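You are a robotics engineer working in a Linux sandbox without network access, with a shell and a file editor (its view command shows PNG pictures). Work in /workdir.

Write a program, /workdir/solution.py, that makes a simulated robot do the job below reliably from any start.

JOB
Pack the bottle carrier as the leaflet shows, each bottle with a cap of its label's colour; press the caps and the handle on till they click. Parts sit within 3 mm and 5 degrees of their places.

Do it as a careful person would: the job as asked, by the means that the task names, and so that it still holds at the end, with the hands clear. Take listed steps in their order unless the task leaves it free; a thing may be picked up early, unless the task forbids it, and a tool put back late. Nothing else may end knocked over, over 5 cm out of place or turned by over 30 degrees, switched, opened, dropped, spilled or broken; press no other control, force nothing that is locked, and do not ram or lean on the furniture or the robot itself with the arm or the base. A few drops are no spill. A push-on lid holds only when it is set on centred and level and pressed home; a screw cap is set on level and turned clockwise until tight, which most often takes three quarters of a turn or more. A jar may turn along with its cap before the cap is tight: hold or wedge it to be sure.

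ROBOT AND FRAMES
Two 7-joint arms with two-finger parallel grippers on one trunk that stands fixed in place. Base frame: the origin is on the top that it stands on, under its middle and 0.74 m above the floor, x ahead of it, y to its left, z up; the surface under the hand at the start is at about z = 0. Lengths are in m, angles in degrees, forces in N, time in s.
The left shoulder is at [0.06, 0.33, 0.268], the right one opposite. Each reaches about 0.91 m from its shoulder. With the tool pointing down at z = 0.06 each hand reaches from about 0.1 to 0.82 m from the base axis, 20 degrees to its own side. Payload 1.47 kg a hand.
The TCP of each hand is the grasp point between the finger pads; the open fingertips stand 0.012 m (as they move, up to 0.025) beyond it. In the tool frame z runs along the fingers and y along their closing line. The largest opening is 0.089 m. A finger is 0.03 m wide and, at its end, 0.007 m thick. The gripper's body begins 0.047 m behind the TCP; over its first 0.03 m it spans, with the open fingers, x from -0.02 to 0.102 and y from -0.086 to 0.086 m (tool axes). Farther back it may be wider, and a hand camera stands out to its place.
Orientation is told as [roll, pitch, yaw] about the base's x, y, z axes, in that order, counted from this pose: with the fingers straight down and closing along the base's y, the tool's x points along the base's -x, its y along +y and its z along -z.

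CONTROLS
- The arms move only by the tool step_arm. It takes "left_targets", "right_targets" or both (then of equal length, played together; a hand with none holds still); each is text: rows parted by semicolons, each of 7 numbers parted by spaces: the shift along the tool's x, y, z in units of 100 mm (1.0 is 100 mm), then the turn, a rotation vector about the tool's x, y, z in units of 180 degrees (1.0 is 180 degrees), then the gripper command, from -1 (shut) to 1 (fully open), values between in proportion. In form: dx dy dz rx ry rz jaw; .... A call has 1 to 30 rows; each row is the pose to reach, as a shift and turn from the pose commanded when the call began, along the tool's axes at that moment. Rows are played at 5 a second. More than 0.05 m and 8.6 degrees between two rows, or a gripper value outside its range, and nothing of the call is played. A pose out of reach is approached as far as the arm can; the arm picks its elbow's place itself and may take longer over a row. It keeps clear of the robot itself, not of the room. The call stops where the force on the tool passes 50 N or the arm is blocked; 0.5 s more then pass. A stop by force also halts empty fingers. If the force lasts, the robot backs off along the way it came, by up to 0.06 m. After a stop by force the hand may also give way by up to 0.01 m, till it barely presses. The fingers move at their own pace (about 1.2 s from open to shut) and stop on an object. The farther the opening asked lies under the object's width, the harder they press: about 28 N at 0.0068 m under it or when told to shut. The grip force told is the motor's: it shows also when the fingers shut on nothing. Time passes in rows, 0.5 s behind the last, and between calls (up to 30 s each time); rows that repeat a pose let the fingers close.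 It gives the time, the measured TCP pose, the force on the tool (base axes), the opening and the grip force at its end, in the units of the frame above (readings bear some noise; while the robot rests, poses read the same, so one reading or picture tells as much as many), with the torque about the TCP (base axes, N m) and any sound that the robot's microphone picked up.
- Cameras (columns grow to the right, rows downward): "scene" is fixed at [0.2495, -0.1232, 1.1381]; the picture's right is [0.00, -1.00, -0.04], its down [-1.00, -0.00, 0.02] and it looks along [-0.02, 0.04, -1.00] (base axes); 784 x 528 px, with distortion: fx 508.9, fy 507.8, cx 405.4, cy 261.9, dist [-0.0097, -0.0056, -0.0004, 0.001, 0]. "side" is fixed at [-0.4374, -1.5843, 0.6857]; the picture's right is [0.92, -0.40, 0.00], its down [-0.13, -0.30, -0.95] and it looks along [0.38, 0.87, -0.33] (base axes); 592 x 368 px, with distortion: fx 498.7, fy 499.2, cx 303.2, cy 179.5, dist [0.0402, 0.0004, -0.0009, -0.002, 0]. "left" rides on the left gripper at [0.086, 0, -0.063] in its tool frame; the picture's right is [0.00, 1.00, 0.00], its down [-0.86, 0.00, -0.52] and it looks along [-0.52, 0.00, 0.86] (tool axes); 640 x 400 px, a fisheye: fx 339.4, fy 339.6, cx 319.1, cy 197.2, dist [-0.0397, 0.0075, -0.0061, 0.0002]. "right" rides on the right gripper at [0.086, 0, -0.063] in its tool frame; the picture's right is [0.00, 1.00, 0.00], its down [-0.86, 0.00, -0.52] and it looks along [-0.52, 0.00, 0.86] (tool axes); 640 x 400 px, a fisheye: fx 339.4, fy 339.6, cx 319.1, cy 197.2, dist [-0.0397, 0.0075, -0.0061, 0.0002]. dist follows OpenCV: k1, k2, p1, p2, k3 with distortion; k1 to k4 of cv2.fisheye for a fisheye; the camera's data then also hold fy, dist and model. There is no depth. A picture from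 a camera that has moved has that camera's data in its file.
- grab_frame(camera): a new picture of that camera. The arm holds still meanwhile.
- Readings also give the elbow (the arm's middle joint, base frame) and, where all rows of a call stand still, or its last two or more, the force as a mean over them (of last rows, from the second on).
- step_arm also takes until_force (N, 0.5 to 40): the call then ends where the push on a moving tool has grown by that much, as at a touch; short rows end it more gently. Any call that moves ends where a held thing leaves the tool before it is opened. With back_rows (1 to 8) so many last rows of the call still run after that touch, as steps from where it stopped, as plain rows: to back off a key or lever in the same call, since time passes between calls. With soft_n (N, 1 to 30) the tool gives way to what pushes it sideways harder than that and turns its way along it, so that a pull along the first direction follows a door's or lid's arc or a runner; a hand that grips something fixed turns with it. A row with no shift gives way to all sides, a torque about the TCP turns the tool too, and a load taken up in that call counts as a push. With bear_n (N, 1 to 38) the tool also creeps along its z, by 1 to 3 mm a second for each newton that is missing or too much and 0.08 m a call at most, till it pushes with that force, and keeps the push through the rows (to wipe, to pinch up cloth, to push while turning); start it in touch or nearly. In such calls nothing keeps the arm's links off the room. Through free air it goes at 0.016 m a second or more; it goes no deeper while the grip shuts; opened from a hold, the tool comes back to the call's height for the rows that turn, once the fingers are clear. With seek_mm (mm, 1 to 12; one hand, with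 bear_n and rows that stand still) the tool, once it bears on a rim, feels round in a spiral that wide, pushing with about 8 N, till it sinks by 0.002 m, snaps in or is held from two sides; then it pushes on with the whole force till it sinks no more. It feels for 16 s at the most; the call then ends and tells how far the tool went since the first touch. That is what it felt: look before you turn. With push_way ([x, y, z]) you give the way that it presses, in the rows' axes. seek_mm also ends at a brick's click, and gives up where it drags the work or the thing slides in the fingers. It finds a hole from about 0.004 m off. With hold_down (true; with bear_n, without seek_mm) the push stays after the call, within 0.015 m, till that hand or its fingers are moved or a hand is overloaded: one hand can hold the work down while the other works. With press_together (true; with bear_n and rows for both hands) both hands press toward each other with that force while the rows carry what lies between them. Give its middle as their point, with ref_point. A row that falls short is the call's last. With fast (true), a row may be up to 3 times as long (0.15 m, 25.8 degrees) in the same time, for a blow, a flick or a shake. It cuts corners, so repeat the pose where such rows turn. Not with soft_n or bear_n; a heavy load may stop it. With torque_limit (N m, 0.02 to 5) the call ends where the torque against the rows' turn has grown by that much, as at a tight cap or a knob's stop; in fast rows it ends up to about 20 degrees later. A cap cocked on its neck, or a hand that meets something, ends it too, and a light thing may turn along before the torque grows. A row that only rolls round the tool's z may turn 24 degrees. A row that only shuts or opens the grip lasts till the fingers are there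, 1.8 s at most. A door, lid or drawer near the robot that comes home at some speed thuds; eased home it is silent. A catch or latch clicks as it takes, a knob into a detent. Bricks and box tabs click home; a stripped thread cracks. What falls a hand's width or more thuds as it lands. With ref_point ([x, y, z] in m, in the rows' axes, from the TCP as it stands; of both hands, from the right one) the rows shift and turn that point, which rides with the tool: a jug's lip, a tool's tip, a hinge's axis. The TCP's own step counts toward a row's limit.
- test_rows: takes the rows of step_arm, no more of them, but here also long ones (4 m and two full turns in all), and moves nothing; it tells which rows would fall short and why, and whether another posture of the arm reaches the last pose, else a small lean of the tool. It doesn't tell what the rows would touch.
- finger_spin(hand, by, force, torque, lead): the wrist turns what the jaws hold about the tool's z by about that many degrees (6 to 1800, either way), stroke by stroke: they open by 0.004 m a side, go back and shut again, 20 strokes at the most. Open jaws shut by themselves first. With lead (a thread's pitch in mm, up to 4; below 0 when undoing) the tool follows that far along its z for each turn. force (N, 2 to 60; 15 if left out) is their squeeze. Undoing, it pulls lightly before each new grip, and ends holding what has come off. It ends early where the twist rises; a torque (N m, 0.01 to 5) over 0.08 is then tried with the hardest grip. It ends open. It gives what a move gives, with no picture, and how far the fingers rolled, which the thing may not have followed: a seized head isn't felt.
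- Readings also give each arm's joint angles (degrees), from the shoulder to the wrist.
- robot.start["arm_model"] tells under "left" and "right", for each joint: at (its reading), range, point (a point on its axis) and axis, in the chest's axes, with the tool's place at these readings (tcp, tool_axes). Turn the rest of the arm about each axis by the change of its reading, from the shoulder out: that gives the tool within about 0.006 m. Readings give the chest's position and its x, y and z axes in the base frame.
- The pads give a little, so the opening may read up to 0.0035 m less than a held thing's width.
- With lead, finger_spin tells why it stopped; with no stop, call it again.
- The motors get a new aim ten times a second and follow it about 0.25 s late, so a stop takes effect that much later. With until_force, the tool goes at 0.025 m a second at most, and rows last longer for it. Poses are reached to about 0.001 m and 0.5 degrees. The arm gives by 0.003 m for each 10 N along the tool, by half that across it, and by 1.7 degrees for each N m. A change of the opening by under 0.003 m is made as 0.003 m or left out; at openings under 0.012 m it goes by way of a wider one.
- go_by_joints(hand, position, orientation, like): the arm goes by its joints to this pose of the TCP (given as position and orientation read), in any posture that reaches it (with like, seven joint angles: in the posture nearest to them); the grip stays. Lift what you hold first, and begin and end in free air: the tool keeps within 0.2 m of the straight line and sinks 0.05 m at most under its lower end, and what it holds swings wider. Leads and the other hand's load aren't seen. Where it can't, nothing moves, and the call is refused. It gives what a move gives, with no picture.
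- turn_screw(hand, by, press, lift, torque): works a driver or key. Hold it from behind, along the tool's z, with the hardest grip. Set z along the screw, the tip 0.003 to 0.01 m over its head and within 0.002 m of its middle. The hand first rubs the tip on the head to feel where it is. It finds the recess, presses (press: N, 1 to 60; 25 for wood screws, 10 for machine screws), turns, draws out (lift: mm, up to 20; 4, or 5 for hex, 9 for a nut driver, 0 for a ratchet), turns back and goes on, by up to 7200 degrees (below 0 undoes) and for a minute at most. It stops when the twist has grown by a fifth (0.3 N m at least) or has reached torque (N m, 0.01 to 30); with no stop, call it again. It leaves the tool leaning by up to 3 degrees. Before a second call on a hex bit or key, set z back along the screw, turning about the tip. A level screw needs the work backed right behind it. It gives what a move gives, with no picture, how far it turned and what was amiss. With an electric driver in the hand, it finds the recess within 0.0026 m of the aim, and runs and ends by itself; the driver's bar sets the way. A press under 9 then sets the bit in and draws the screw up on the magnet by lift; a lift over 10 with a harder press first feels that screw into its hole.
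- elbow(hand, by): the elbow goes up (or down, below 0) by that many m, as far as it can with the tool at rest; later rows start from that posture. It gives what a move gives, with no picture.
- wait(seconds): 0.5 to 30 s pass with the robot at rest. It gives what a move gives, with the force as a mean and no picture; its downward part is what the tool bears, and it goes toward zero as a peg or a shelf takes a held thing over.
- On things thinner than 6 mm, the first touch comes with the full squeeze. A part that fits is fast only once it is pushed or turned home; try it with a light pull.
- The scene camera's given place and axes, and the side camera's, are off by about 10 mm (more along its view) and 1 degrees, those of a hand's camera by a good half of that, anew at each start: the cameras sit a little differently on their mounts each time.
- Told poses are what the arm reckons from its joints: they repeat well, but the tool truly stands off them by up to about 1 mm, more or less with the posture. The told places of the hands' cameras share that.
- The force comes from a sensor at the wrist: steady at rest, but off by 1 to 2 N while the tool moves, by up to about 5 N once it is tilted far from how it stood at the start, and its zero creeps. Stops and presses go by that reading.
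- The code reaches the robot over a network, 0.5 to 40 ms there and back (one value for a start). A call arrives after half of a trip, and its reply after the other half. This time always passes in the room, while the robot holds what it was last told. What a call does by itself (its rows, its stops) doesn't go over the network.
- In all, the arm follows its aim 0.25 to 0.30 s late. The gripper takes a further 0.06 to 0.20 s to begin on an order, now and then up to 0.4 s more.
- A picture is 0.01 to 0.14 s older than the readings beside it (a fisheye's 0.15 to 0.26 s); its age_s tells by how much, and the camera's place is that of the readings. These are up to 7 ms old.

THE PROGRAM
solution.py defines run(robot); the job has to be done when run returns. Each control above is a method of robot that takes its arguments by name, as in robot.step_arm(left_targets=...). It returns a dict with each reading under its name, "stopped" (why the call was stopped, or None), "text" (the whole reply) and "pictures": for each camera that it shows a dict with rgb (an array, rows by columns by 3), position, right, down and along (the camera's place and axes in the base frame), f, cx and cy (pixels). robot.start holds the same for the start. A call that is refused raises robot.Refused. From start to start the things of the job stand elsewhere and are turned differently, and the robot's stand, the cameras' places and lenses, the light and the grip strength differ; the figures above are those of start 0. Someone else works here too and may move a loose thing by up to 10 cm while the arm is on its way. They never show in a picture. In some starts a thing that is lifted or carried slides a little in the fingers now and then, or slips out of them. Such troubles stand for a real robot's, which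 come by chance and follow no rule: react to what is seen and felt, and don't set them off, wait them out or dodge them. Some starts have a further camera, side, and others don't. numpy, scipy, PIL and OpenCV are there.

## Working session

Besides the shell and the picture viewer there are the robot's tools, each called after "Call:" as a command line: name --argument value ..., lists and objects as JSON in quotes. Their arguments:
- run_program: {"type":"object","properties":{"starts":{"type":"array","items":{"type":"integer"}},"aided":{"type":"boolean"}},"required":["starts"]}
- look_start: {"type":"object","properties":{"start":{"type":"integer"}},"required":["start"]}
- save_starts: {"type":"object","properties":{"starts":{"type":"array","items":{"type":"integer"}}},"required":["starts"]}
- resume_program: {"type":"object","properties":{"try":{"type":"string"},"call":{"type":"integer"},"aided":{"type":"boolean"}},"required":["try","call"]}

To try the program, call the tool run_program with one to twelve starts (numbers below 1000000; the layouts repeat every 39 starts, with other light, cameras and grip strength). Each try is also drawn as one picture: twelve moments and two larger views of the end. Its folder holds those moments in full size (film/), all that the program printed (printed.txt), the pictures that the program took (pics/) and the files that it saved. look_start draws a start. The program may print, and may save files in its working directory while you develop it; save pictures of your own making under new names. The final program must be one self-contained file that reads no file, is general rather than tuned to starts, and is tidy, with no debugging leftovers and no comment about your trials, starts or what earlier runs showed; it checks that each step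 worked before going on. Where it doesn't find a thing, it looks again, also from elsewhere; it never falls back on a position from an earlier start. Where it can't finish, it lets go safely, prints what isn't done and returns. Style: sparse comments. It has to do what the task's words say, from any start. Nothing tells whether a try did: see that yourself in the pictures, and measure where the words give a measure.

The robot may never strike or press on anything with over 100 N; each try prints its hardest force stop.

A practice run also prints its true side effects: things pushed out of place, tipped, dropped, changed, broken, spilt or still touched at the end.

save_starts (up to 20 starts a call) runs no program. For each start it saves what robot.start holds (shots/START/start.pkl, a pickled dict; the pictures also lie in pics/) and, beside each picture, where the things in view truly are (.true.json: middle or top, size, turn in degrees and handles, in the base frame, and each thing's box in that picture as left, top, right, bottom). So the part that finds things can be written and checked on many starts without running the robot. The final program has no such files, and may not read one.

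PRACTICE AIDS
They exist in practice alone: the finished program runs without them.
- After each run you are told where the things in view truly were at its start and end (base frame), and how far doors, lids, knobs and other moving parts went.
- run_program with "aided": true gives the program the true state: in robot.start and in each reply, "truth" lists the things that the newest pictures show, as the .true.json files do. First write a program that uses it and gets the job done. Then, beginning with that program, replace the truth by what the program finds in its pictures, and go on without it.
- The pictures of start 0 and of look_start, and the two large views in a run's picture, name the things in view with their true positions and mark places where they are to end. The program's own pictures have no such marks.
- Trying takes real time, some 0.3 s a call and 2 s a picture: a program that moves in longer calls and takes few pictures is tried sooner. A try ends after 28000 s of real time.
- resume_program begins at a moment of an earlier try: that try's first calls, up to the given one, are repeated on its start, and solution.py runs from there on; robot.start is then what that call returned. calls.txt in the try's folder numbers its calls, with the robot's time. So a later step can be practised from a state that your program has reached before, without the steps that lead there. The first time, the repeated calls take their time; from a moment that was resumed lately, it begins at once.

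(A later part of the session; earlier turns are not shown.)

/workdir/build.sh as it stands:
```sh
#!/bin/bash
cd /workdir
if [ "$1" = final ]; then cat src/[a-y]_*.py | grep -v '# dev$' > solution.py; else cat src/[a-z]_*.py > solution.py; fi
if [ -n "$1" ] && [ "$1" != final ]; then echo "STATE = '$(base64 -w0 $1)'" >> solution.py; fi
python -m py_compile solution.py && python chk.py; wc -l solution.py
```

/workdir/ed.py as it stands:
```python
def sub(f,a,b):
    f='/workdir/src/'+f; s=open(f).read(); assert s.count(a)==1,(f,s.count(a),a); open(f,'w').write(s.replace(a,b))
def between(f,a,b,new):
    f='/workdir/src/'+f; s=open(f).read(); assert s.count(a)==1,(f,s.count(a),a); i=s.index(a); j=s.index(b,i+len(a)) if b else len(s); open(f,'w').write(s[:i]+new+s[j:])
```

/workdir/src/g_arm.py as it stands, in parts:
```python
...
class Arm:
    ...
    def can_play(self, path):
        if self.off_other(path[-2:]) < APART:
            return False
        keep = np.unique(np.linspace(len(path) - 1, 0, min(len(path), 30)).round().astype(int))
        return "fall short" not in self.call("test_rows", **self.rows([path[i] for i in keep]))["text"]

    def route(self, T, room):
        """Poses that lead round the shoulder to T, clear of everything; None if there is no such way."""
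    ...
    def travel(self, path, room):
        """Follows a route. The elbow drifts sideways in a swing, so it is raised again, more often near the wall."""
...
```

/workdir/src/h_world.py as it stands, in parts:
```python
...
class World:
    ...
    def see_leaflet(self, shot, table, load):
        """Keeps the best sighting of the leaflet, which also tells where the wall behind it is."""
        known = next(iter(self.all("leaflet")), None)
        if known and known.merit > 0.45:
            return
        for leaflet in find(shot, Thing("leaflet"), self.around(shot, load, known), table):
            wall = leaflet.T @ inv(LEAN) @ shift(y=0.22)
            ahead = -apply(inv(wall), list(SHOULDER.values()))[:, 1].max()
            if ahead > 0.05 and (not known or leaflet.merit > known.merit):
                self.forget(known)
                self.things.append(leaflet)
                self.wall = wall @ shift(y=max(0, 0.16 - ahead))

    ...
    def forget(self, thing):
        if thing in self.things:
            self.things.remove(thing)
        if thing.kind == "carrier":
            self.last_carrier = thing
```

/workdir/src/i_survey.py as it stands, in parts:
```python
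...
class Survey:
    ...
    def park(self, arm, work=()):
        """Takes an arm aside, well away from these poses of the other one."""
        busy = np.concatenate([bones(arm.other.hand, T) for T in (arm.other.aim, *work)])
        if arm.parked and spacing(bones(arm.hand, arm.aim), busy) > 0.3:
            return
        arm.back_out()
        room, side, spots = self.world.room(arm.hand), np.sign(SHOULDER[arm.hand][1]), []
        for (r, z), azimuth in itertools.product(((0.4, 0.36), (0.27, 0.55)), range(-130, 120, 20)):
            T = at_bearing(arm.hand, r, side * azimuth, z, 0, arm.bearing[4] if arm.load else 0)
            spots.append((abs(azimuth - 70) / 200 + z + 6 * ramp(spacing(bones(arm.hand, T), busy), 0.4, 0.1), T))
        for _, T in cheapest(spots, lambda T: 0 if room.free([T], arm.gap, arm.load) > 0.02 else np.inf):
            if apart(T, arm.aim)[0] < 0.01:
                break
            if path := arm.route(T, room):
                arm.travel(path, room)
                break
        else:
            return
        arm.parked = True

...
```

Call:
run_program --starts '[10,17,33,12,6,0,1,5,7,8,9,11]'

```text
start 10: the program ran to its end; ended at 2 s after 4 calls; force stops 0; side effects: none; picture: runs/026_start10/film.png
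truly, at the start (base frame, m): wooden bottle carrier middle [0.575, -0.057, 0.089], turned -75.0 degrees; long divider middle [0.756, 0.134, 0.038], turned -25.0 degrees; short divider middle [0.723, 0.061, 0.038], turned -25.0 degrees; short divider middle [0.74, 0.098, 0.038], turned -25.0 degrees; oil bottle middle [0.334, -0.205, 0.063], turned -29.0 degrees; oil bottle middle [0.27, 0.171, 0.063], turned -80.0 degrees; vinegar bottle middle [0.136, -0.01, 0.063], turned 97.0 degrees; vinegar bottle middle [0.528, -0.205, 0.063], turned -7.0 degrees; must bottle middle [0.453, 0.152, 0.063], turned 166.0 degrees; must bottle middle [0.432, 0.081, 0.063], turned 140.0 degrees; green bottle cap middle [0.842, 0.209, 0.014], turned 139.0 degrees; green bottle cap middle [0.415, 0.002, 0.014], turned 128.0 degrees; red bottle cap middle [0.699, 0.004, 0.014], turned 140.0 degrees; red bottle cap middle [0.792, -0.17, 0.014], turned -43.0 degrees; blue bottle cap middle [0.721, -0.059, 0.014], turned 112.0 degrees; blue bottle cap middle [0.73, -0.151, 0.014], turned 29.0 degrees
truly, at the end (base frame, m): wooden bottle carrier middle [0.575, -0.057, 0.089], turned -75.0 degrees; long divider middle [0.756, 0.134, 0.038], turned -25.0 degrees; short divider middle [0.723, 0.061, 0.038], turned -25.0 degrees; short divider middle [0.74, 0.098, 0.038], turned -25.0 degrees; oil bottle middle [0.334, -0.205, 0.063], turned -29.0 degrees; oil bottle middle [0.27, 0.171, 0.063], turned -80.0 degrees; vinegar bottle middle [0.136, -0.01, 0.063], turned 97.0 degrees; vinegar bottle middle [0.528, -0.205, 0.063], turned -7.0 degrees; must bottle middle [0.453, 0.152, 0.063], turned 166.0 degrees; must bottle middle [0.432, 0.081, 0.063], turned 140.0 degrees; green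 bottle cap middle [0.842, 0.209, 0.014], turned 139.0 degrees; green bottle cap middle [0.415, 0.002, 0.014], turned 128.0 degrees; red bottle cap middle [0.699, 0.004, 0.014], turned 140.0 degrees; red bottle cap middle [0.792, -0.17, 0.014], turned -43.0 degrees; blue bottle cap middle [0.721, -0.059, 0.014], turned 112.0 degrees; blue bottle cap middle [0.73, -0.151, 0.014], turned 29.0 degrees
CRASH AttributeError("'NoneType' object has no attribute 'kind'")

start 17: the program ran to its end; ended at 2 s after 4 calls; force stops 0; side effects: none; picture: runs/026_start17/film.png
truly, at the start (base frame, m): wooden bottle carrier middle [0.364, -0.406, 0.089], turned -139.0 degrees; long divider middle [0.641, -0.362, 0.038], turned -76.0 degrees; short divider middle [0.564, -0.382, 0.038], turned -76.0 degrees; short divider middle [0.602, -0.372, 0.038], turned -76.0 degrees; oil bottle middle [0.172, -0.34, 0.063], turned 10.0 degrees; oil bottle middle [0.205, -0.096, 0.063], turned 24.0 degrees; vinegar bottle middle [0.095, -0.22, 0.063], turned -82.0 degrees; vinegar bottle middle [0.465, -0.183, 0.063], turned 6.0 degrees; must bottle middle [0.021, -0.127, 0.063], turned -101.0 degrees; must bottle middle [0.321, -0.066, 0.063], turned -85.0 degrees; green bottle cap middle [0.735, -0.567, 0.014], turned -144.0 degrees; green bottle cap middle [0.374, -0.694, 0.014], turned -30.0 degrees; red bottle cap middle [0.475, -0.504, 0.014], turned 87.0 degrees; red bottle cap middle [0.386, -0.588, 0.014], turned 91.0 degrees; blue bottle cap middle [0.345, -0.294, 0.014], turned 110.0 degrees; blue bottle cap middle [0.415, -0.256, 0.014], turned -29.0 degrees
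truly, at the end (base frame, m): wooden bottle carrier middle [0.364, -0.406, 0.089], turned -139.0 degrees; long divider middle [0.641, -0.362, 0.038], turned -76.0 degrees; short divider middle [0.564, -0.382, 0.038], turned -76.0 degrees; short divider middle [0.602, -0.372, 0.038], turned -76.0 degrees; oil bottle middle [0.172, -0.34, 0.063], turned 10.0 degrees; oil bottle middle [0.205, -0.096, 0.063], turned 24.0 degrees; vinegar bottle middle [0.095, -0.22, 0.063], turned -82.0 degrees; vinegar bottle middle [0.465, -0.183, 0.063], turned 6.0 degrees; must bottle middle [0.021, -0.127, 0.063], turned -101.0 degrees; must bottle middle [0.321, -0.066, 0.063], turned -85.0 degrees; green bottle cap middle [0.735, -0.567, 0.014], turned -144.0 degrees; green bottle cap middle [0.374, -0.694, 0.014], turned -30.0 degrees; red bottle cap middle [0.475, -0.504, 0.014], turned 87.0 degrees; red bottle cap middle [0.386, -0.588, 0.014], turned 91.0 degrees; blue bottle cap middle [0.345, -0.294, 0.014], turned 110.0 degrees; blue bottle cap middle [0.415, -0.256, 0.014], turned -29.0 degrees
CRASH AttributeError("'NoneType' object has no attribute 'kind'")

start 33: the program ran to its end; ended at 8 s after 9 calls; force stops 0; side effects: none; picture: runs/026_start33/film.png
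truly, at the start (base frame, m): wooden bottle carrier middle [0.405, 0.339, 0.089], turned 37.0 degrees; long divider middle [0.435, 0.602, 0.038], turned 39.0 degrees; short divider middle [0.486, 0.54, 0.038], turned 39.0 degrees; short divider middle [0.46, 0.571, 0.038], turned 39.0 degrees; oil bottle middle [0.505, 0.236, 0.063], turned -26.0 degrees; oil bottle middle [0.202, 0.134, 0.063], turned 166.0 degrees; vinegar bottle middle [0.104, 0.061, 0.063], turned 116.0 degrees; vinegar bottle middle [0.154, -0.078, 0.063], turned 130.0 degrees; must bottle middle [0.357, 0.106, 0.063], turned 171.0 degrees; must bottle middle [0.351, -0.055, 0.063], turned 179.0 degrees; green bottle cap middle [0.527, 0.297, 0.014], turned 116.0 degrees; green bottle cap middle [0.594, 0.474, 0.014], turned -156.0 degrees; red bottle cap middle [0.596, 0.542, 0.014], turned -162.0 degrees; red bottle cap middle [0.336, 0.206, 0.014], turned 74.0 degrees; blue bottle cap middle [0.7, 0.478, 0.014], turned -120.0 degrees; blue bottle cap middle [0.58, 0.274, 0.014], turned -143.0 degrees
truly, at the end (base frame, m): wooden bottle carrier middle [0.405, 0.339, 0.089], turned 37.0 degrees; long divider middle [0.435, 0.602, 0.038], turned 39.0 degrees; short divider middle [0.486, 0.54, 0.038], turned 39.0 degrees; short divider middle [0.46, 0.571, 0.038], turned 39.0 degrees; oil bottle middle [0.505, 0.236, 0.063], turned -26.0 degrees; oil bottle middle [0.202, 0.134, 0.063], turned 166.0 degrees; vinegar bottle middle [0.104, 0.061, 0.063], turned 116.0 degrees; vinegar bottle middle [0.154, -0.078, 0.063], turned 130.0 degrees; must bottle middle [0.357, 0.106, 0.063], turned 171.0 degrees; must bottle middle [0.351, -0.055, 0.063], turned 179.0 degrees; green bottle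 cap middle [0.527, 0.297, 0.014], turned 116.0 degrees; green bottle cap middle [0.594, 0.474, 0.014], turned -156.0 degrees; red bottle cap middle [0.596, 0.542, 0.014], turned -162.0 degrees; red bottle cap middle [0.336, 0.206, 0.014], turned 74.0 degrees; blue bottle cap middle [0.7, 0.478, 0.014], turned -120.0 degrees; blue bottle cap middle [0.58, 0.274, 0.014], turned -143.0 degrees
CRASH AttributeError("'NoneType' object has no attribute 'kind'")

start 12: the program ran to its end; ended at 8 s after 8 calls; force stops 0; side effects: none; picture: runs/026_start12/film.png
truly, at the start (base frame, m): wooden bottle carrier middle [0.207, 0.293, 0.089], turned -110.0 degrees; long divider middle [0.359, 0.013, 0.038], turned -65.0 degrees; short divider middle [0.287, -0.021, 0.038], turned -65.0 degrees; short divider middle [0.323, -0.004, 0.038], turned -65.0 degrees; oil bottle middle [0.3, 0.461, 0.063], turned -178.0 degrees; oil bottle middle [0.218, 0.73, 0.063], turned -29.0 degrees; vinegar bottle middle [0.242, 0.563, 0.063], turned 174.0 degrees; vinegar bottle middle [0.093, 0.452, 0.063], turned -31.0 degrees; must bottle middle [0.13, 0.575, 0.063], turned -150.0 degrees; must bottle middle [0.37, 0.242, 0.063], turned 132.0 degrees; green bottle cap middle [0.415, 0.157, 0.014], turned 59.0 degrees; green bottle cap middle [0.071, 0.065, 0.014], turned -48.0 degrees; red bottle cap middle [0.148, 0.139, 0.014], turned 147.0 degrees; red bottle cap middle [0.301, 0.12, 0.014], turned -157.0 degrees; blue bottle cap middle [0.434, -0.132, 0.014], turned -144.0 degrees; blue bottle cap middle [0.43, 0.02, 0.014], turned -55.0 degrees
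truly, at the end (base frame, m): wooden bottle carrier middle [0.207, 0.293, 0.089], turned -110.0 degrees; long divider middle [0.359, 0.013, 0.038], turned -65.0 degrees; short divider middle [0.287, -0.021, 0.038], turned -65.0 degrees; short divider middle [0.323, -0.004, 0.038], turned -65.0 degrees; oil bottle middle [0.3, 0.461, 0.063], turned -178.0 degrees; oil bottle middle [0.218, 0.73, 0.063], turned -29.0 degrees; vinegar bottle middle [0.242, 0.563, 0.063], turned 174.0 degrees; vinegar bottle middle [0.093, 0.452, 0.063], turned -31.0 degrees; must bottle middle [0.13, 0.575, 0.063], turned -150.0 degrees; must bottle middle [0.37, 0.242, 0.063], turned 132.0 degrees; green bottle cap middle [0.415, 0.157, 0.014], turned 59.0 degrees; green bottle cap middle [0.071, 0.065, 0.014], turned -48.0 degrees; red bottle cap middle [0.148, 0.139, 0.014], turned 147.0 degrees; red bottle cap middle [0.301, 0.12, 0.014], turned -157.0 degrees; blue bottle cap middle [0.434, -0.132, 0.014], turned -144.0 degrees; blue bottle cap middle [0.43, 0.02, 0.014], turned -55.0 degrees
CRASH AttributeError("'NoneType' object has no attribute 'kind'")

start 6: the program ran to its end; ended at 2 s after 4 calls; force stops 0; side effects: none; picture: runs/026_start6/film.png
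truly, at the start (base frame, m): wooden bottle carrier middle [0.248, -0.024, 0.089], turned -89.0 degrees; long divider middle [0.413, -0.223, 0.038], turned -90.0 degrees; short divider middle [0.333, -0.222, 0.038], turned -90.0 degrees; short divider middle [0.373, -0.223, 0.038], turned -90.0 degrees; oil bottle middle [0.191, 0.201, 0.063], turned 179.0 degrees; oil bottle middle [0.564, 0.306, 0.063], turned -56.0 degrees; vinegar bottle middle [0.218, 0.402, 0.063], turned 101.0 degrees; vinegar bottle middle [0.417, 0.22, 0.063], turned 57.0 degrees; must bottle middle [0.339, 0.182, 0.063], turned -73.0 degrees; must bottle middle [0.03, 0.159, 0.063], turned 63.0 degrees; green bottle cap middle [0.467, -0.005, 0.014], turned -131.0 degrees; green bottle cap middle [0.251, -0.214, 0.014], turned -133.0 degrees; red bottle cap middle [0.273, -0.259, 0.014], turned 84.0 degrees; red bottle cap middle [0.355, 0.094, 0.014], turned -105.0 degrees; blue bottle cap middle [0.182, -0.163, 0.014], turned -179.0 degrees; blue bottle cap middle [0.49, -0.244, 0.014], turned 128.0 degrees
truly, at the end (base frame, m): wooden bottle carrier middle [0.248, -0.024, 0.089], turned -89.0 degrees; long divider middle [0.413, -0.223, 0.038], turned -90.0 degrees; short divider middle [0.333, -0.222, 0.038], turned -90.0 degrees; short divider middle [0.373, -0.223, 0.038], turned -90.0 degrees; oil bottle middle [0.191, 0.201, 0.063], turned 179.0 degrees; oil bottle middle [0.564, 0.306, 0.063], turned -56.0 degrees; vinegar bottle middle [0.218, 0.402, 0.063], turned 101.0 degrees; vinegar bottle middle [0.417, 0.22, 0.063], turned 57.0 degrees; must bottle middle [0.339, 0.182, 0.063], turned -73.0 degrees; must bottle middle [0.03, 0.159, 0.063], turned 63.0 degrees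; green bottle cap middle [0.467, -0.005, 0.014], turned -131.0 degrees; green bottle cap middle [0.251, -0.214, 0.014], turned -133.0 degrees; red bottle cap middle [0.273, -0.259, 0.014], turned 84.0 degrees; red bottle cap middle [0.355, 0.094, 0.014], turned -105.0 degrees; blue bottle cap middle [0.182, -0.163, 0.014], turned -179.0 degrees; blue bottle cap middle [0.49, -0.244, 0.014], turned 128.0 degrees
CRASH AttributeError("'NoneType' object has no attribute 'kind'")

start 0: the program ran to its end; ended at 2 s after 4 calls; force stops 0; side effects: none; picture: runs/026_start0/film.png
truly, at the start (base frame, m): wooden bottle carrier middle [0.333, -0.14, 0.089], turned 115.0 degrees; long divider middle [0.435, -0.385, 0.038], turned -90.0 degrees; short divider middle [0.355, -0.385, 0.038], turned -90.0 degrees; short divider middle [0.395, -0.385, 0.038], turned -90.0 degrees; oil bottle middle [0.118, -0.092, 0.063], turned -134.0 degrees; oil bottle middle [0.196, -0.065, 0.063], turned 6.0 degrees; vinegar bottle middle [0.063, 0.208, 0.063], turned -114.0 degrees; vinegar bottle middle [0.228, 0.316, 0.063], turned -30.0 degrees; must bottle middle [0.236, 0.08, 0.063], turned -143.0 degrees; must bottle middle [0.113, 0.086, 0.063], turned 110.0 degrees; green bottle cap middle [0.183, -0.474, 0.014], turned -101.0 degrees; green bottle cap middle [0.374, -0.472, 0.014], turned -118.0 degrees; red bottle cap middle [0.227, -0.407, 0.014], turned -15.0 degrees; red bottle cap middle [0.164, -0.373, 0.014], turned 82.0 degrees; blue bottle cap middle [0.174, -0.262, 0.014], turned 7.0 degrees; blue bottle cap middle [0.301, -0.447, 0.014], turned -113.0 degrees
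truly, at the end (base frame, m): wooden bottle carrier middle [0.333, -0.14, 0.089], turned 115.0 degrees; long divider middle [0.435, -0.385, 0.038], turned -90.0 degrees; short divider middle [0.355, -0.385, 0.038], turned -90.0 degrees; short divider middle [0.395, -0.385, 0.038], turned -90.0 degrees; oil bottle middle [0.118, -0.092, 0.063], turned -134.0 degrees; oil bottle middle [0.196, -0.065, 0.063], turned 6.0 degrees; vinegar bottle middle [0.063, 0.208, 0.063], turned -114.0 degrees; vinegar bottle middle [0.228, 0.316, 0.063], turned -30.0 degrees; must bottle middle [0.236, 0.08, 0.063], turned -143.0 degrees; must bottle middle [0.113, 0.086, 0.063], turned 110.0 degrees; green bottle cap middle [0.183, -0.474, 0.014], turned -101.0 degrees; green bottle cap middle [0.374, -0.472, 0.014], turned -118.0 degrees; red bottle cap middle [0.227, -0.407, 0.014], turned -15.0 degrees; red bottle cap middle [0.164, -0.373, 0.014], turned 82.0 degrees; blue bottle cap middle [0.174, -0.262, 0.014], turned 7.0 degrees; blue bottle cap middle [0.301, -0.447, 0.014], turned -113.0 degrees
CRASH AttributeError("'NoneType' object has no attribute 'kind'")

start 1: the program ran to its end; ended at 2 s after 4 calls; force stops 0; side effects: none; picture: runs/026_start1/film.png
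truly, at the start (base frame, m): wooden bottle carrier middle [0.202, -0.163, 0.089], turned -10.0 degrees; long divider middle [0.383, -0.329, 0.038], turned -63.0 degrees; short divider middle [0.312, -0.365, 0.038], turned -63.0 degrees; short divider middle [0.347, -0.347, 0.038], turned -63.0 degrees; oil bottle middle [0.413, 0.184, 0.063], turned 135.0 degrees; oil bottle middle [0.332, 0.41, 0.063], turned -76.0 degrees; vinegar bottle middle [0.164, -0.015, 0.063], turned 87.0 degrees; vinegar bottle middle [0.373, -0.032, 0.063], turned -90.0 degrees; must bottle middle [0.25, 0.173, 0.063], turned -23.0 degrees; must bottle middle [0.28, -0.015, 0.063], turned 148.0 degrees; green bottle cap middle [0.223, -0.306, 0.014], turned 161.0 degrees; green bottle cap middle [0.068, -0.197, 0.014], turned -44.0 degrees; red bottle cap middle [0.429, -0.101, 0.014], turned -67.0 degrees; red bottle cap middle [0.453, -0.206, 0.014], turned 56.0 degrees; blue bottle cap middle [0.414, -0.15, 0.014], turned -154.0 degrees; blue bottle cap middle [0.491, -0.31, 0.014], turned 44.0 degrees
truly, at the end (base frame, m): wooden bottle carrier middle [0.202, -0.163, 0.089], turned -10.0 degrees; long divider middle [0.383, -0.329, 0.038], turned -63.0 degrees; short divider middle [0.312, -0.365, 0.038], turned -63.0 degrees; short divider middle [0.347, -0.347, 0.038], turned -63.0 degrees; oil bottle middle [0.413, 0.184, 0.063], turned 135.0 degrees; oil bottle middle [0.332, 0.41, 0.063], turned -76.0 degrees; vinegar bottle middle [0.164, -0.015, 0.063], turned 87.0 degrees; vinegar bottle middle [0.373, -0.032, 0.063], turned -90.0 degrees; must bottle middle [0.25, 0.173, 0.063], turned -23.0 degrees; must bottle middle [0.28, -0.015, 0.063], turned 148.0 degrees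; green bottle cap middle [0.223, -0.306, 0.014], turned 161.0 degrees; green bottle cap middle [0.068, -0.197, 0.014], turned -44.0 degrees; red bottle cap middle [0.429, -0.101, 0.014], turned -67.0 degrees; red bottle cap middle [0.453, -0.206, 0.014], turned 56.0 degrees; blue bottle cap middle [0.414, -0.15, 0.014], turned -154.0 degrees; blue bottle cap middle [0.491, -0.31, 0.014], turned 44.0 degrees
CRASH AttributeError("'NoneType' object has no attribute 'kind'")

start 5: the program ran to its end; ended at 2 s after 4 calls; force stops 0; side effects: none; picture: runs/026_start5/film.png
truly, at the start (base frame, m): wooden bottle carrier middle [0.235, 0.076, 0.089], turned -177.0 degrees; long divider middle [0.36, -0.197, 0.038], turned -71.0 degrees; short divider middle [0.284, -0.223, 0.038], turned -71.0 degrees; short divider middle [0.322, -0.21, 0.038], turned -71.0 degrees; oil bottle middle [0.408, 0.449, 0.063], turned -47.0 degrees; oil bottle middle [0.466, 0.346, 0.063], turned -177.0 degrees; vinegar bottle middle [0.228, 0.441, 0.063], turned 131.0 degrees; vinegar bottle middle [0.463, 0.246, 0.063], turned -80.0 degrees; must bottle middle [0.273, 0.318, 0.063], turned 54.0 degrees; must bottle middle [0.117, 0.199, 0.063], turned -154.0 degrees; green bottle cap middle [0.182, -0.037, 0.014], turned 171.0 degrees; green bottle cap middle [0.408, 0.143, 0.014], turned 24.0 degrees; red bottle cap middle [0.3, -0.34, 0.014], turned -145.0 degrees; red bottle cap middle [0.31, -0.047, 0.014], turned -59.0 degrees; blue bottle cap middle [0.131, -0.204, 0.014], turned -158.0 degrees; blue bottle cap middle [0.086, -0.053, 0.014], turned 139.0 degrees
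truly, at the end (base frame, m): wooden bottle carrier middle [0.235, 0.076, 0.089], turned -177.0 degrees; long divider middle [0.36, -0.197, 0.038], turned -71.0 degrees; short divider middle [0.284, -0.223, 0.038], turned -71.0 degrees; short divider middle [0.322, -0.21, 0.038], turned -71.0 degrees; oil bottle middle [0.408, 0.449, 0.063], turned -47.0 degrees; oil bottle middle [0.466, 0.346, 0.063], turned -177.0 degrees; vinegar bottle middle [0.228, 0.441, 0.063], turned 131.0 degrees; vinegar bottle middle [0.463, 0.246, 0.063], turned -80.0 degrees; must bottle middle [0.273, 0.318, 0.063], turned 54.0 degrees; must bottle middle [0.117, 0.199, 0.063], turned -154.0 degrees; green bottle cap middle [0.182, -0.037, 0.014], turned 171.0 degrees; green bottle cap middle [0.408, 0.143, 0.014], turned 24.0 degrees; red bottle cap middle [0.3, -0.34, 0.014], turned -145.0 degrees; red bottle cap middle [0.31, -0.047, 0.014], turned -59.0 degrees; blue bottle cap middle [0.131, -0.204, 0.014], turned -158.0 degrees; blue bottle cap middle [0.086, -0.053, 0.014], turned 139.0 degrees
CRASH AttributeError("'NoneType' object has no attribute 'kind'")

start 7: the program ran to its end; ended at 2 s after 4 calls; force stops 0; side effects: none; picture: runs/026_start7/film.png
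truly, at the start (base frame, m): wooden bottle carrier middle [0.32, 0.093, 0.089], turned -95.0 degrees; long divider middle [0.465, -0.107, 0.038], turned -103.0 degrees; short divider middle [0.387, -0.09, 0.038], turned -103.0 degrees; short divider middle [0.426, -0.099, 0.038], turned -103.0 degrees; oil bottle middle [0.083, 0.151, 0.063], turned -172.0 degrees; oil bottle middle [0.204, 0.393, 0.063], turned -99.0 degrees; vinegar bottle middle [0.353, 0.286, 0.063], turned 168.0 degrees; vinegar bottle middle [0.45, 0.283, 0.063], turned 178.0 degrees; must bottle middle [0.282, 0.331, 0.063], turned -179.0 degrees; must bottle middle [0.146, 0.463, 0.063], turned 153.0 degrees; green bottle cap middle [0.214, 0.012, 0.014], turned 146.0 degrees; green bottle cap middle [0.426, 0.0, 0.014], turned 36.0 degrees; red bottle cap middle [0.184, 0.149, 0.014], turned 149.0 degrees; red bottle cap middle [0.222, 0.221, 0.014], turned 23.0 degrees; blue bottle cap middle [0.374, -0.268, 0.014], turned 73.0 degrees; blue bottle cap middle [0.217, -0.149, 0.014], turned 89.0 degrees
truly, at the end (base frame, m): wooden bottle carrier middle [0.32, 0.093, 0.089], turned -95.0 degrees; long divider middle [0.465, -0.107, 0.038], turned -103.0 degrees; short divider middle [0.387, -0.09, 0.038], turned -103.0 degrees; short divider middle [0.426, -0.099, 0.038], turned -103.0 degrees; oil bottle middle [0.083, 0.151, 0.063], turned -172.0 degrees; oil bottle middle [0.204, 0.393, 0.063], turned -99.0 degrees; vinegar bottle middle [0.353, 0.286, 0.063], turned 168.0 degrees; vinegar bottle middle [0.45, 0.283, 0.063], turned 178.0 degrees; must bottle middle [0.282, 0.331, 0.063], turned -179.0 degrees; must bottle middle [0.146, 0.463, 0.063], turned 153.0 degrees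; green bottle cap middle [0.214, 0.012, 0.014], turned 146.0 degrees; green bottle cap middle [0.426, 0.0, 0.014], turned 36.0 degrees; red bottle cap middle [0.184, 0.149, 0.014], turned 149.0 degrees; red bottle cap middle [0.222, 0.221, 0.014], turned 23.0 degrees; blue bottle cap middle [0.374, -0.268, 0.014], turned 73.0 degrees; blue bottle cap middle [0.217, -0.149, 0.014], turned 89.0 degrees
CRASH AttributeError("'NoneType' object has no attribute 'kind'")

start 8: the program ran to its end; ended at 2 s after 4 calls; force stops 0; side effects: none; picture: runs/026_start8/film.png
truly, at the start (base frame, m): wooden bottle carrier middle [0.301, 0.067, 0.089], turned -93.0 degrees; long divider middle [0.369, -0.18, 0.038], turned -84.0 degrees; short divider middle [0.289, -0.187, 0.038], turned -84.0 degrees; short divider middle [0.329, -0.184, 0.038], turned -84.0 degrees; oil bottle middle [0.44, 0.072, 0.063], turned -154.0 degrees; oil bottle middle [0.288, 0.448, 0.063], turned -138.0 degrees; vinegar bottle middle [0.179, 0.263, 0.063], turned -118.0 degrees; vinegar bottle middle [0.226, 0.339, 0.063], turned -112.0 degrees; must bottle middle [0.317, 0.273, 0.063], turned 117.0 degrees; must bottle middle [0.157, 0.041, 0.063], turned 148.0 degrees; green bottle cap middle [0.415, -0.058, 0.014], turned -2.0 degrees; green bottle cap middle [0.247, -0.092, 0.014], turned -17.0 degrees; red bottle cap middle [0.347, -0.303, 0.014], turned 176.0 degrees; red bottle cap middle [0.08, 0.027, 0.014], turned -180.0 degrees; blue bottle cap middle [0.11, -0.2, 0.014], turned -9.0 degrees; blue bottle cap middle [0.461, -0.035, 0.014], turned 97.0 degrees
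truly, at the end (base frame, m): wooden bottle carrier middle [0.301, 0.067, 0.089], turned -93.0 degrees; long divider middle [0.369, -0.18, 0.038], turned -84.0 degrees; short divider middle [0.289, -0.187, 0.038], turned -84.0 degrees; short divider middle [0.329, -0.184, 0.038], turned -84.0 degrees; oil bottle middle [0.44, 0.072, 0.063], turned -154.0 degrees; oil bottle middle [0.288, 0.448, 0.063], turned -138.0 degrees; vinegar bottle middle [0.179, 0.263, 0.063], turned -118.0 degrees; vinegar bottle middle [0.226, 0.339, 0.063], turned -112.0 degrees; must bottle middle [0.317, 0.273, 0.063], turned 117.0 degrees; must bottle middle [0.157, 0.041, 0.063], turned 148.0 degrees; green bottle cap middle [0.415, -0.058, 0.014], turned -2.0 degrees; green bottle cap middle [0.247, -0.092, 0.014], turned -17.0 degrees; red bottle cap middle [0.347, -0.303, 0.014], turned 176.0 degrees; red bottle cap middle [0.08, 0.027, 0.014], turned -180.0 degrees; blue bottle cap middle [0.11, -0.2, 0.014], turned -9.0 degrees; blue bottle cap middle [0.461, -0.035, 0.014], turned 97.0 degrees
CRASH AttributeError("'NoneType' object has no attribute 'kind'")

start 9: the program ran to its end; ended at 2 s after 4 calls; force stops 0; side effects: none; picture: runs/026_start9/film.png
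truly, at the start (base frame, m): wooden bottle carrier middle [0.167, 0.04, 0.089], turned -174.0 degrees; long divider middle [0.371, -0.225, 0.038], turned -94.0 degrees; short divider middle [0.291, -0.219, 0.038], turned -94.0 degrees; short divider middle [0.331, -0.222, 0.038], turned -94.0 degrees; oil bottle middle [0.21, 0.29, 0.063], turned -90.0 degrees; oil bottle middle [0.228, 0.423, 0.063], turned -180.0 degrees; vinegar bottle middle [0.457, 0.294, 0.063], turned -130.0 degrees; vinegar bottle middle [0.232, -0.075, 0.063], turned 44.0 degrees; must bottle middle [0.309, -0.04, 0.063], turned -147.0 degrees; must bottle middle [0.178, 0.164, 0.063], turned -72.0 degrees; green bottle cap middle [0.223, -0.281, 0.014], turned 9.0 degrees; green bottle cap middle [0.34, -0.102, 0.014], turned -6.0 degrees; red bottle cap middle [0.173, -0.324, 0.014], turned -179.0 degrees; red bottle cap middle [0.161, -0.138, 0.014], turned 82.0 degrees; blue bottle cap middle [0.416, -0.017, 0.014], turned -160.0 degrees; blue bottle cap middle [0.359, -0.352, 0.014], turned 142.0 degrees
truly, at the end (base frame, m): wooden bottle carrier middle [0.167, 0.04, 0.089], turned -174.0 degrees; long divider middle [0.371, -0.225, 0.038], turned -94.0 degrees; short divider middle [0.291, -0.219, 0.038], turned -94.0 degrees; short divider middle [0.331, -0.222, 0.038], turned -94.0 degrees; oil bottle middle [0.21, 0.29, 0.063], turned -90.0 degrees; oil bottle middle [0.228, 0.423, 0.063], turned -180.0 degrees; vinegar bottle middle [0.457, 0.294, 0.063], turned -130.0 degrees; vinegar bottle middle [0.232, -0.075, 0.063], turned 44.0 degrees; must bottle middle [0.309, -0.04, 0.063], turned -147.0 degrees; must bottle middle [0.178, 0.164, 0.063], turned -72.0 degrees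; green bottle cap middle [0.223, -0.281, 0.014], turned 9.0 degrees; green bottle cap middle [0.34, -0.102, 0.014], turned -6.0 degrees; red bottle cap middle [0.173, -0.324, 0.014], turned -179.0 degrees; red bottle cap middle [0.161, -0.138, 0.014], turned 82.0 degrees; blue bottle cap middle [0.416, -0.017, 0.014], turned -160.0 degrees; blue bottle cap middle [0.359, -0.352, 0.014], turned 142.0 degrees
CRASH AttributeError("'NoneType' object has no attribute 'kind'")

start 11: the program ran to its end; ended at 2 s after 4 calls; force stops 0; side effects: none; picture: runs/026_start11/film.png
truly, at the start (base frame, m): wooden bottle carrier middle [0.295, 0.15, 0.089], turned -90.0 degrees; long divider middle [0.451, -0.106, 0.038], turned -93.0 degrees; short divider middle [0.371, -0.102, 0.038], turned -93.0 degrees; short divider middle [0.411, -0.104, 0.038], turned -93.0 degrees; oil bottle middle [0.394, 0.109, 0.063], turned 112.0 degrees; oil bottle middle [0.16, 0.415, 0.063], turned 48.0 degrees; vinegar bottle middle [0.278, 0.283, 0.063], turned 7.0 degrees; vinegar bottle middle [0.395, 0.217, 0.063], turned 173.0 degrees; must bottle middle [0.235, 0.352, 0.063], turned -33.0 degrees; must bottle middle [0.277, 0.478, 0.063], turned -167.0 degrees; green bottle cap middle [0.144, -0.166, 0.014], turned 175.0 degrees; green bottle cap middle [0.192, 0.126, 0.014], turned 133.0 degrees; red bottle cap middle [0.21, -0.099, 0.014], turned 175.0 degrees; red bottle cap middle [0.087, -0.024, 0.014], turned -56.0 degrees; blue bottle cap middle [0.335, -0.028, 0.014], turned 62.0 degrees; blue bottle cap middle [0.363, -0.223, 0.014], turned -20.0 degrees
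truly, at the end (base frame, m): wooden bottle carrier middle [0.295, 0.15, 0.089], turned -90.0 degrees; long divider middle [0.451, -0.106, 0.038], turned -93.0 degrees; short divider middle [0.371, -0.102, 0.038], turned -93.0 degrees; short divider middle [0.411, -0.104, 0.038], turned -93.0 degrees; oil bottle middle [0.394, 0.109, 0.063], turned 112.0 degrees; oil bottle middle [0.16, 0.415, 0.063], turned 48.0 degrees; vinegar bottle middle [0.278, 0.283, 0.063], turned 7.0 degrees; vinegar bottle middle [0.395, 0.217, 0.063], turned 173.0 degrees; must bottle middle [0.235, 0.352, 0.063], turned -33.0 degrees; must bottle middle [0.277, 0.478, 0.063], turned -167.0 degrees; green bottle cap middle [0.144, -0.166, 0.014], turned 175.0 degrees; green bottle cap middle [0.192, 0.126, 0.014], turned 133.0 degrees; red bottle cap middle [0.21, -0.099, 0.014], turned 175.0 degrees; red bottle cap middle [0.087, -0.024, 0.014], turned -56.0 degrees; blue bottle cap middle [0.335, -0.028, 0.014], turned 62.0 degrees; blue bottle cap middle [0.363, -0.223, 0.014], turned -20.0 degrees
CRASH AttributeError("'NoneType' object has no attribute 'kind'")
```

```bash
cd /workdir && python - <<'E'
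from ed import *
sub('h_world.py','''                self.forget(known)
                self.things.append(leaflet)
''','''                self.things = [t for t in self.things if t is not known] + [leaflet]
''')
E
./build.sh | tail -1
```

```text
1765 solution.py
```

Call:
run_program --starts '[17]'

```text
start 17: the program ran to its end; ended at 64 s after 55 calls; force stops 0; side effects: none; picture: runs/027_start17/film.png
truly, at the start (base frame, m): wooden bottle carrier middle [0.364, -0.406, 0.089], turned -139.0 degrees; long divider middle [0.641, -0.362, 0.038], turned -76.0 degrees; short divider middle [0.564, -0.382, 0.038], turned -76.0 degrees; short divider middle [0.602, -0.372, 0.038], turned -76.0 degrees; oil bottle middle [0.172, -0.34, 0.063], turned 10.0 degrees; oil bottle middle [0.205, -0.096, 0.063], turned 24.0 degrees; vinegar bottle middle [0.095, -0.22, 0.063], turned -82.0 degrees; vinegar bottle middle [0.465, -0.183, 0.063], turned 6.0 degrees; must bottle middle [0.021, -0.127, 0.063], turned -101.0 degrees; must bottle middle [0.321, -0.066, 0.063], turned -85.0 degrees; green bottle cap middle [0.735, -0.567, 0.014], turned -144.0 degrees; green bottle cap middle [0.374, -0.694, 0.014], turned -30.0 degrees; red bottle cap middle [0.475, -0.504, 0.014], turned 87.0 degrees; red bottle cap middle [0.386, -0.588, 0.014], turned 91.0 degrees; blue bottle cap middle [0.345, -0.294, 0.014], turned 110.0 degrees; blue bottle cap middle [0.415, -0.256, 0.014], turned -29.0 degrees
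truly, at the end (base frame, m): wooden bottle carrier middle [0.364, -0.406, 0.089], turned -139.0 degrees; long divider middle [0.641, -0.362, 0.038], turned -76.0 degrees; short divider middle [0.564, -0.382, 0.038], turned -76.0 degrees; short divider middle [0.602, -0.372, 0.038], turned -76.0 degrees; oil bottle middle [0.172, -0.34, 0.063], turned 10.0 degrees; oil bottle middle [0.205, -0.096, 0.063], turned 24.0 degrees; vinegar bottle middle [0.095, -0.22, 0.063], turned -82.0 degrees; vinegar bottle middle [0.465, -0.183, 0.063], turned 6.0 degrees; must bottle middle [0.021, -0.127, 0.063], turned -101.0 degrees; must bottle middle [0.321, -0.066, 0.063], turned -85.0 degrees; green bottle cap middle [0.735, -0.567, 0.014], turned -144.0 degrees; green bottle cap middle [0.374, -0.694, 0.014], turned -30.0 degrees; red bottle cap middle [0.475, -0.504, 0.014], turned 87.0 degrees; red bottle cap middle [0.386, -0.588, 0.014], turned 91.0 degrees; blue bottle cap middle [0.345, -0.294, 0.014], turned 110.0 degrees; blue bottle cap middle [0.415, -0.256, 0.014], turned -29.0 degrees
CRASH Trouble('the left hand fell short')
```

```bash
cd /workdir; cat > lg.sh <<'E'
#!/bin/bash
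# lg.sh RUN [pattern]: short digest of each try of a run
for d in /workdir/runs/$(printf %03d $1)_start*; do echo "== $(basename $d) $(tail -1 $d/log.txt | cut -c1-40)"; grep -E "${2:-!!|thud|Error|crack}" $d/log.txt | cut -c1-${3:-170}; done
E
chmod +x lg.sh; ./lg.sh 27 '!!|thud|Error|=====|elbow|prepare|calib'
```

```text
== 027_start17 [55 t64 p14] end cpu 12
[28 t32 p10] calibrate left [ 4.51  1.09 -0.16  0.42  0.02  0.22] [ 362.42 -405.93    0.      0.      0.     41.21]
[47 t56 p14] calibrate right [  0.57   7.42 -12.57   0.01   0.26   0.5 ] [ 363.6  -406.11    0.      0.      0.     41.23]
    self.prepare()
  File "solution.py", line 1751, in prepare
    if STATE is None: return _prepare(self)
  File "solution.py", line 1316, in prepare
```

```bash
cd /workdir && cat runs/027_start17/log.txt | cut -c1-200 | grep -v '^ *[~^]*$' | tail -32; tail -22 runs/027_start17/calls.txt | tr '\n' ';'
```

```text
[4 t2 p2] see left +lea(476,-106) +car(365,-405) +rac(604,-369) +gbot(174,-339) +rbot(467,-182) +bbot(322,-65) +gcap(215,-105) +bcap(417,-254) +bcap(346,-292) +han(291,-221)
[8 t7 p4] see right +gcap(738,-568) +rcap(477,-504) +rcap(388,-588)
[9 t7 p5] see None +lea(459,-85) +gbot(190,-77) +rbot(81,-203) +bbot(4,-110) -lea(476,-106)
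[16 t23 p7] see left ~gcap(731,-562)9 ~rbot(91,-217)18 ~bbot(15,-123)17
[28 t32 p10] calibrate left [ 4.51  1.09 -0.16  0.42  0.02  0.22] [ 362.42 -405.93    0.      0.      0.     41.21]
[39 t47 p12] see right ~gbot(201,-89)16
[47 t56 p14] calibrate right [  0.57   7.42 -12.57   0.01   0.26   0.5 ] [ 363.6  -406.11    0.      0.      0.     41.23]
[55 t64 p14] Traceback (most recent call last):
  File "solution.py", line 1763, in run
    try: _run(robot)
  File "solution.py", line 1675, in run
    Job(robot).work()
  File "solution.py", line 1658, in work
    self.prepare()
  File "solution.py", line 1751, in prepare
    if STATE is None: return _prepare(self)
  File "solution.py", line 1707, in g
    r = f(*a, **k); m = show(r, *a)
  File "solution.py", line 1316, in prepare
    self.view(apply(leaflet.T, (0.1, 0.05, 0)), 0.4)
  File "solution.py", line 1258, in view
    if path := self.plan(arm, rooms[arm.hand], T):
  File "solution.py", line 1246, in plan
    self.park(arm.other, [T, *beyond])
  File "solution.py", line 1238, in park
    arm.travel(path, room)
  File "solution.py", line 1055, in travel
    self.arrive()
  File "solution.py", line 975, in arrive
    raise Trouble(f"the {self.hand} hand fell short")
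<run_path>.Trouble: the left hand fell short
[55 t64 p14] end cpu 12
34 42.6 s wait;35 42.7 s grab_frame;36 43.3 s test_rows;37 46.1 s step_arm;38 47.1 s wait;39 47.2 s grab_frame;40 47.6 s test_rows;41 50.0 s step_arm;42 51.1 s wait;43 51.1 s grab_frame;44 51.6 s test_rows;45 54.4 s step_arm;46 55.5 s wait;47 55.5 s grab_frame;48 57.4 s step_arm;49 58.4 s step_arm;50 59.4 s step_arm;51 60.4 s step_arm;52 61.4 s step_arm;53 62.2 s step_arm;54 63.0 s step_arm;55 63.8 s step_arm;
```

View /workdir/runs/027_start17/film.png

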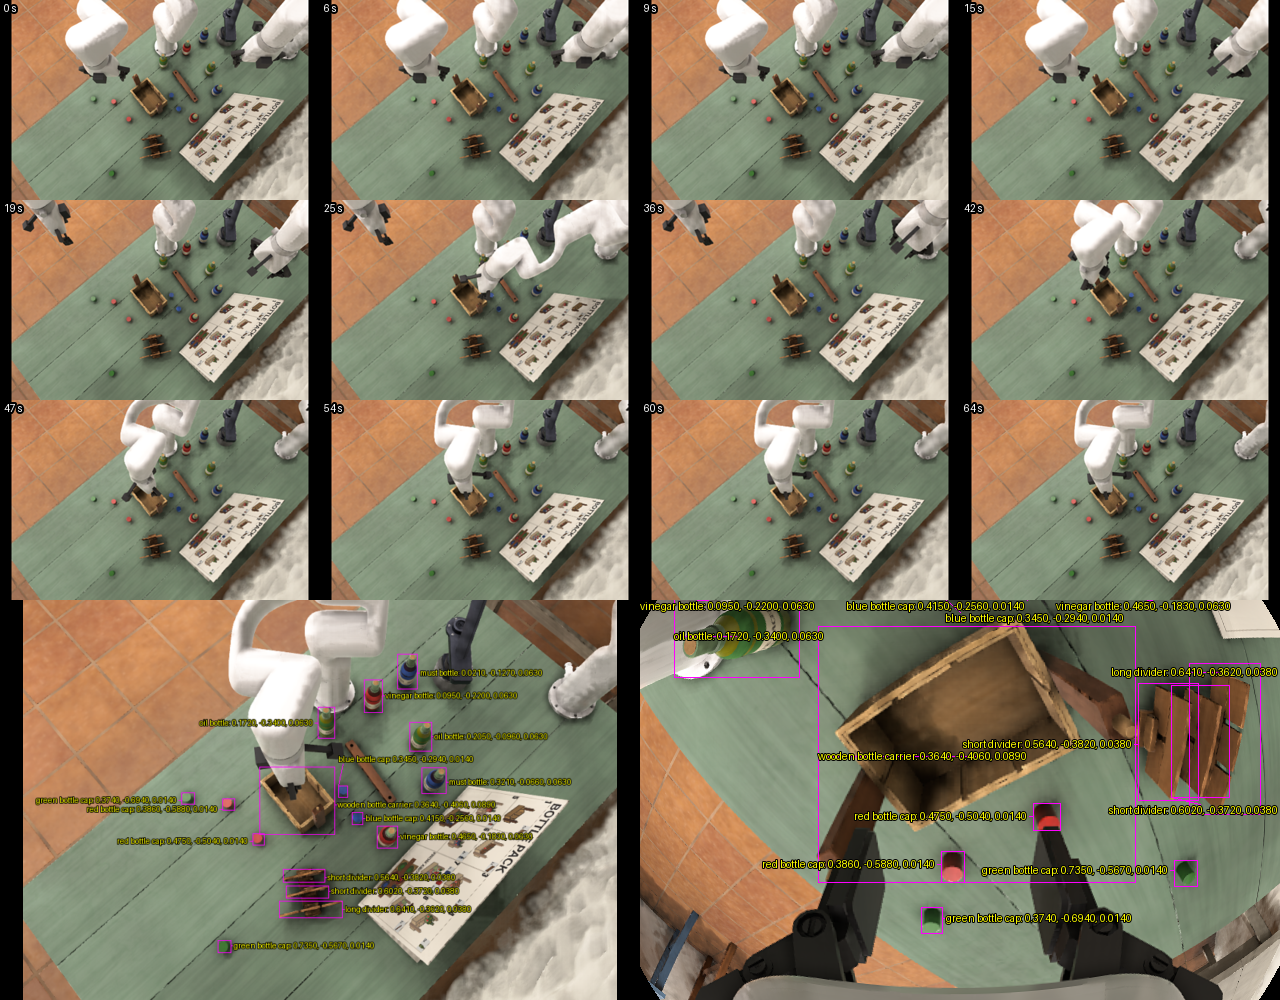

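```bash
cd /workdir && python - <<'E'
from ed import *
sub('i_survey.py','''            if path := arm.route(T, room):
                arm.travel(path, room)
                break
''','''            if (path := arm.route(T, room)) and arm.can_play(path):
                arm.travel(path, room)
                break
''')
sub('h_world.py','known.merit > 0.45','known.merit > 0.38')
sub('h_world.py','''            if ahead > 0.05 and''','''            leaflet.merit = leaflet.merit if shot.hand else min(leaflet.merit, 0.37)
            if ahead > 0.05 and''')
E
./build.sh | tail -1
```

```text
1766 solution.py
```

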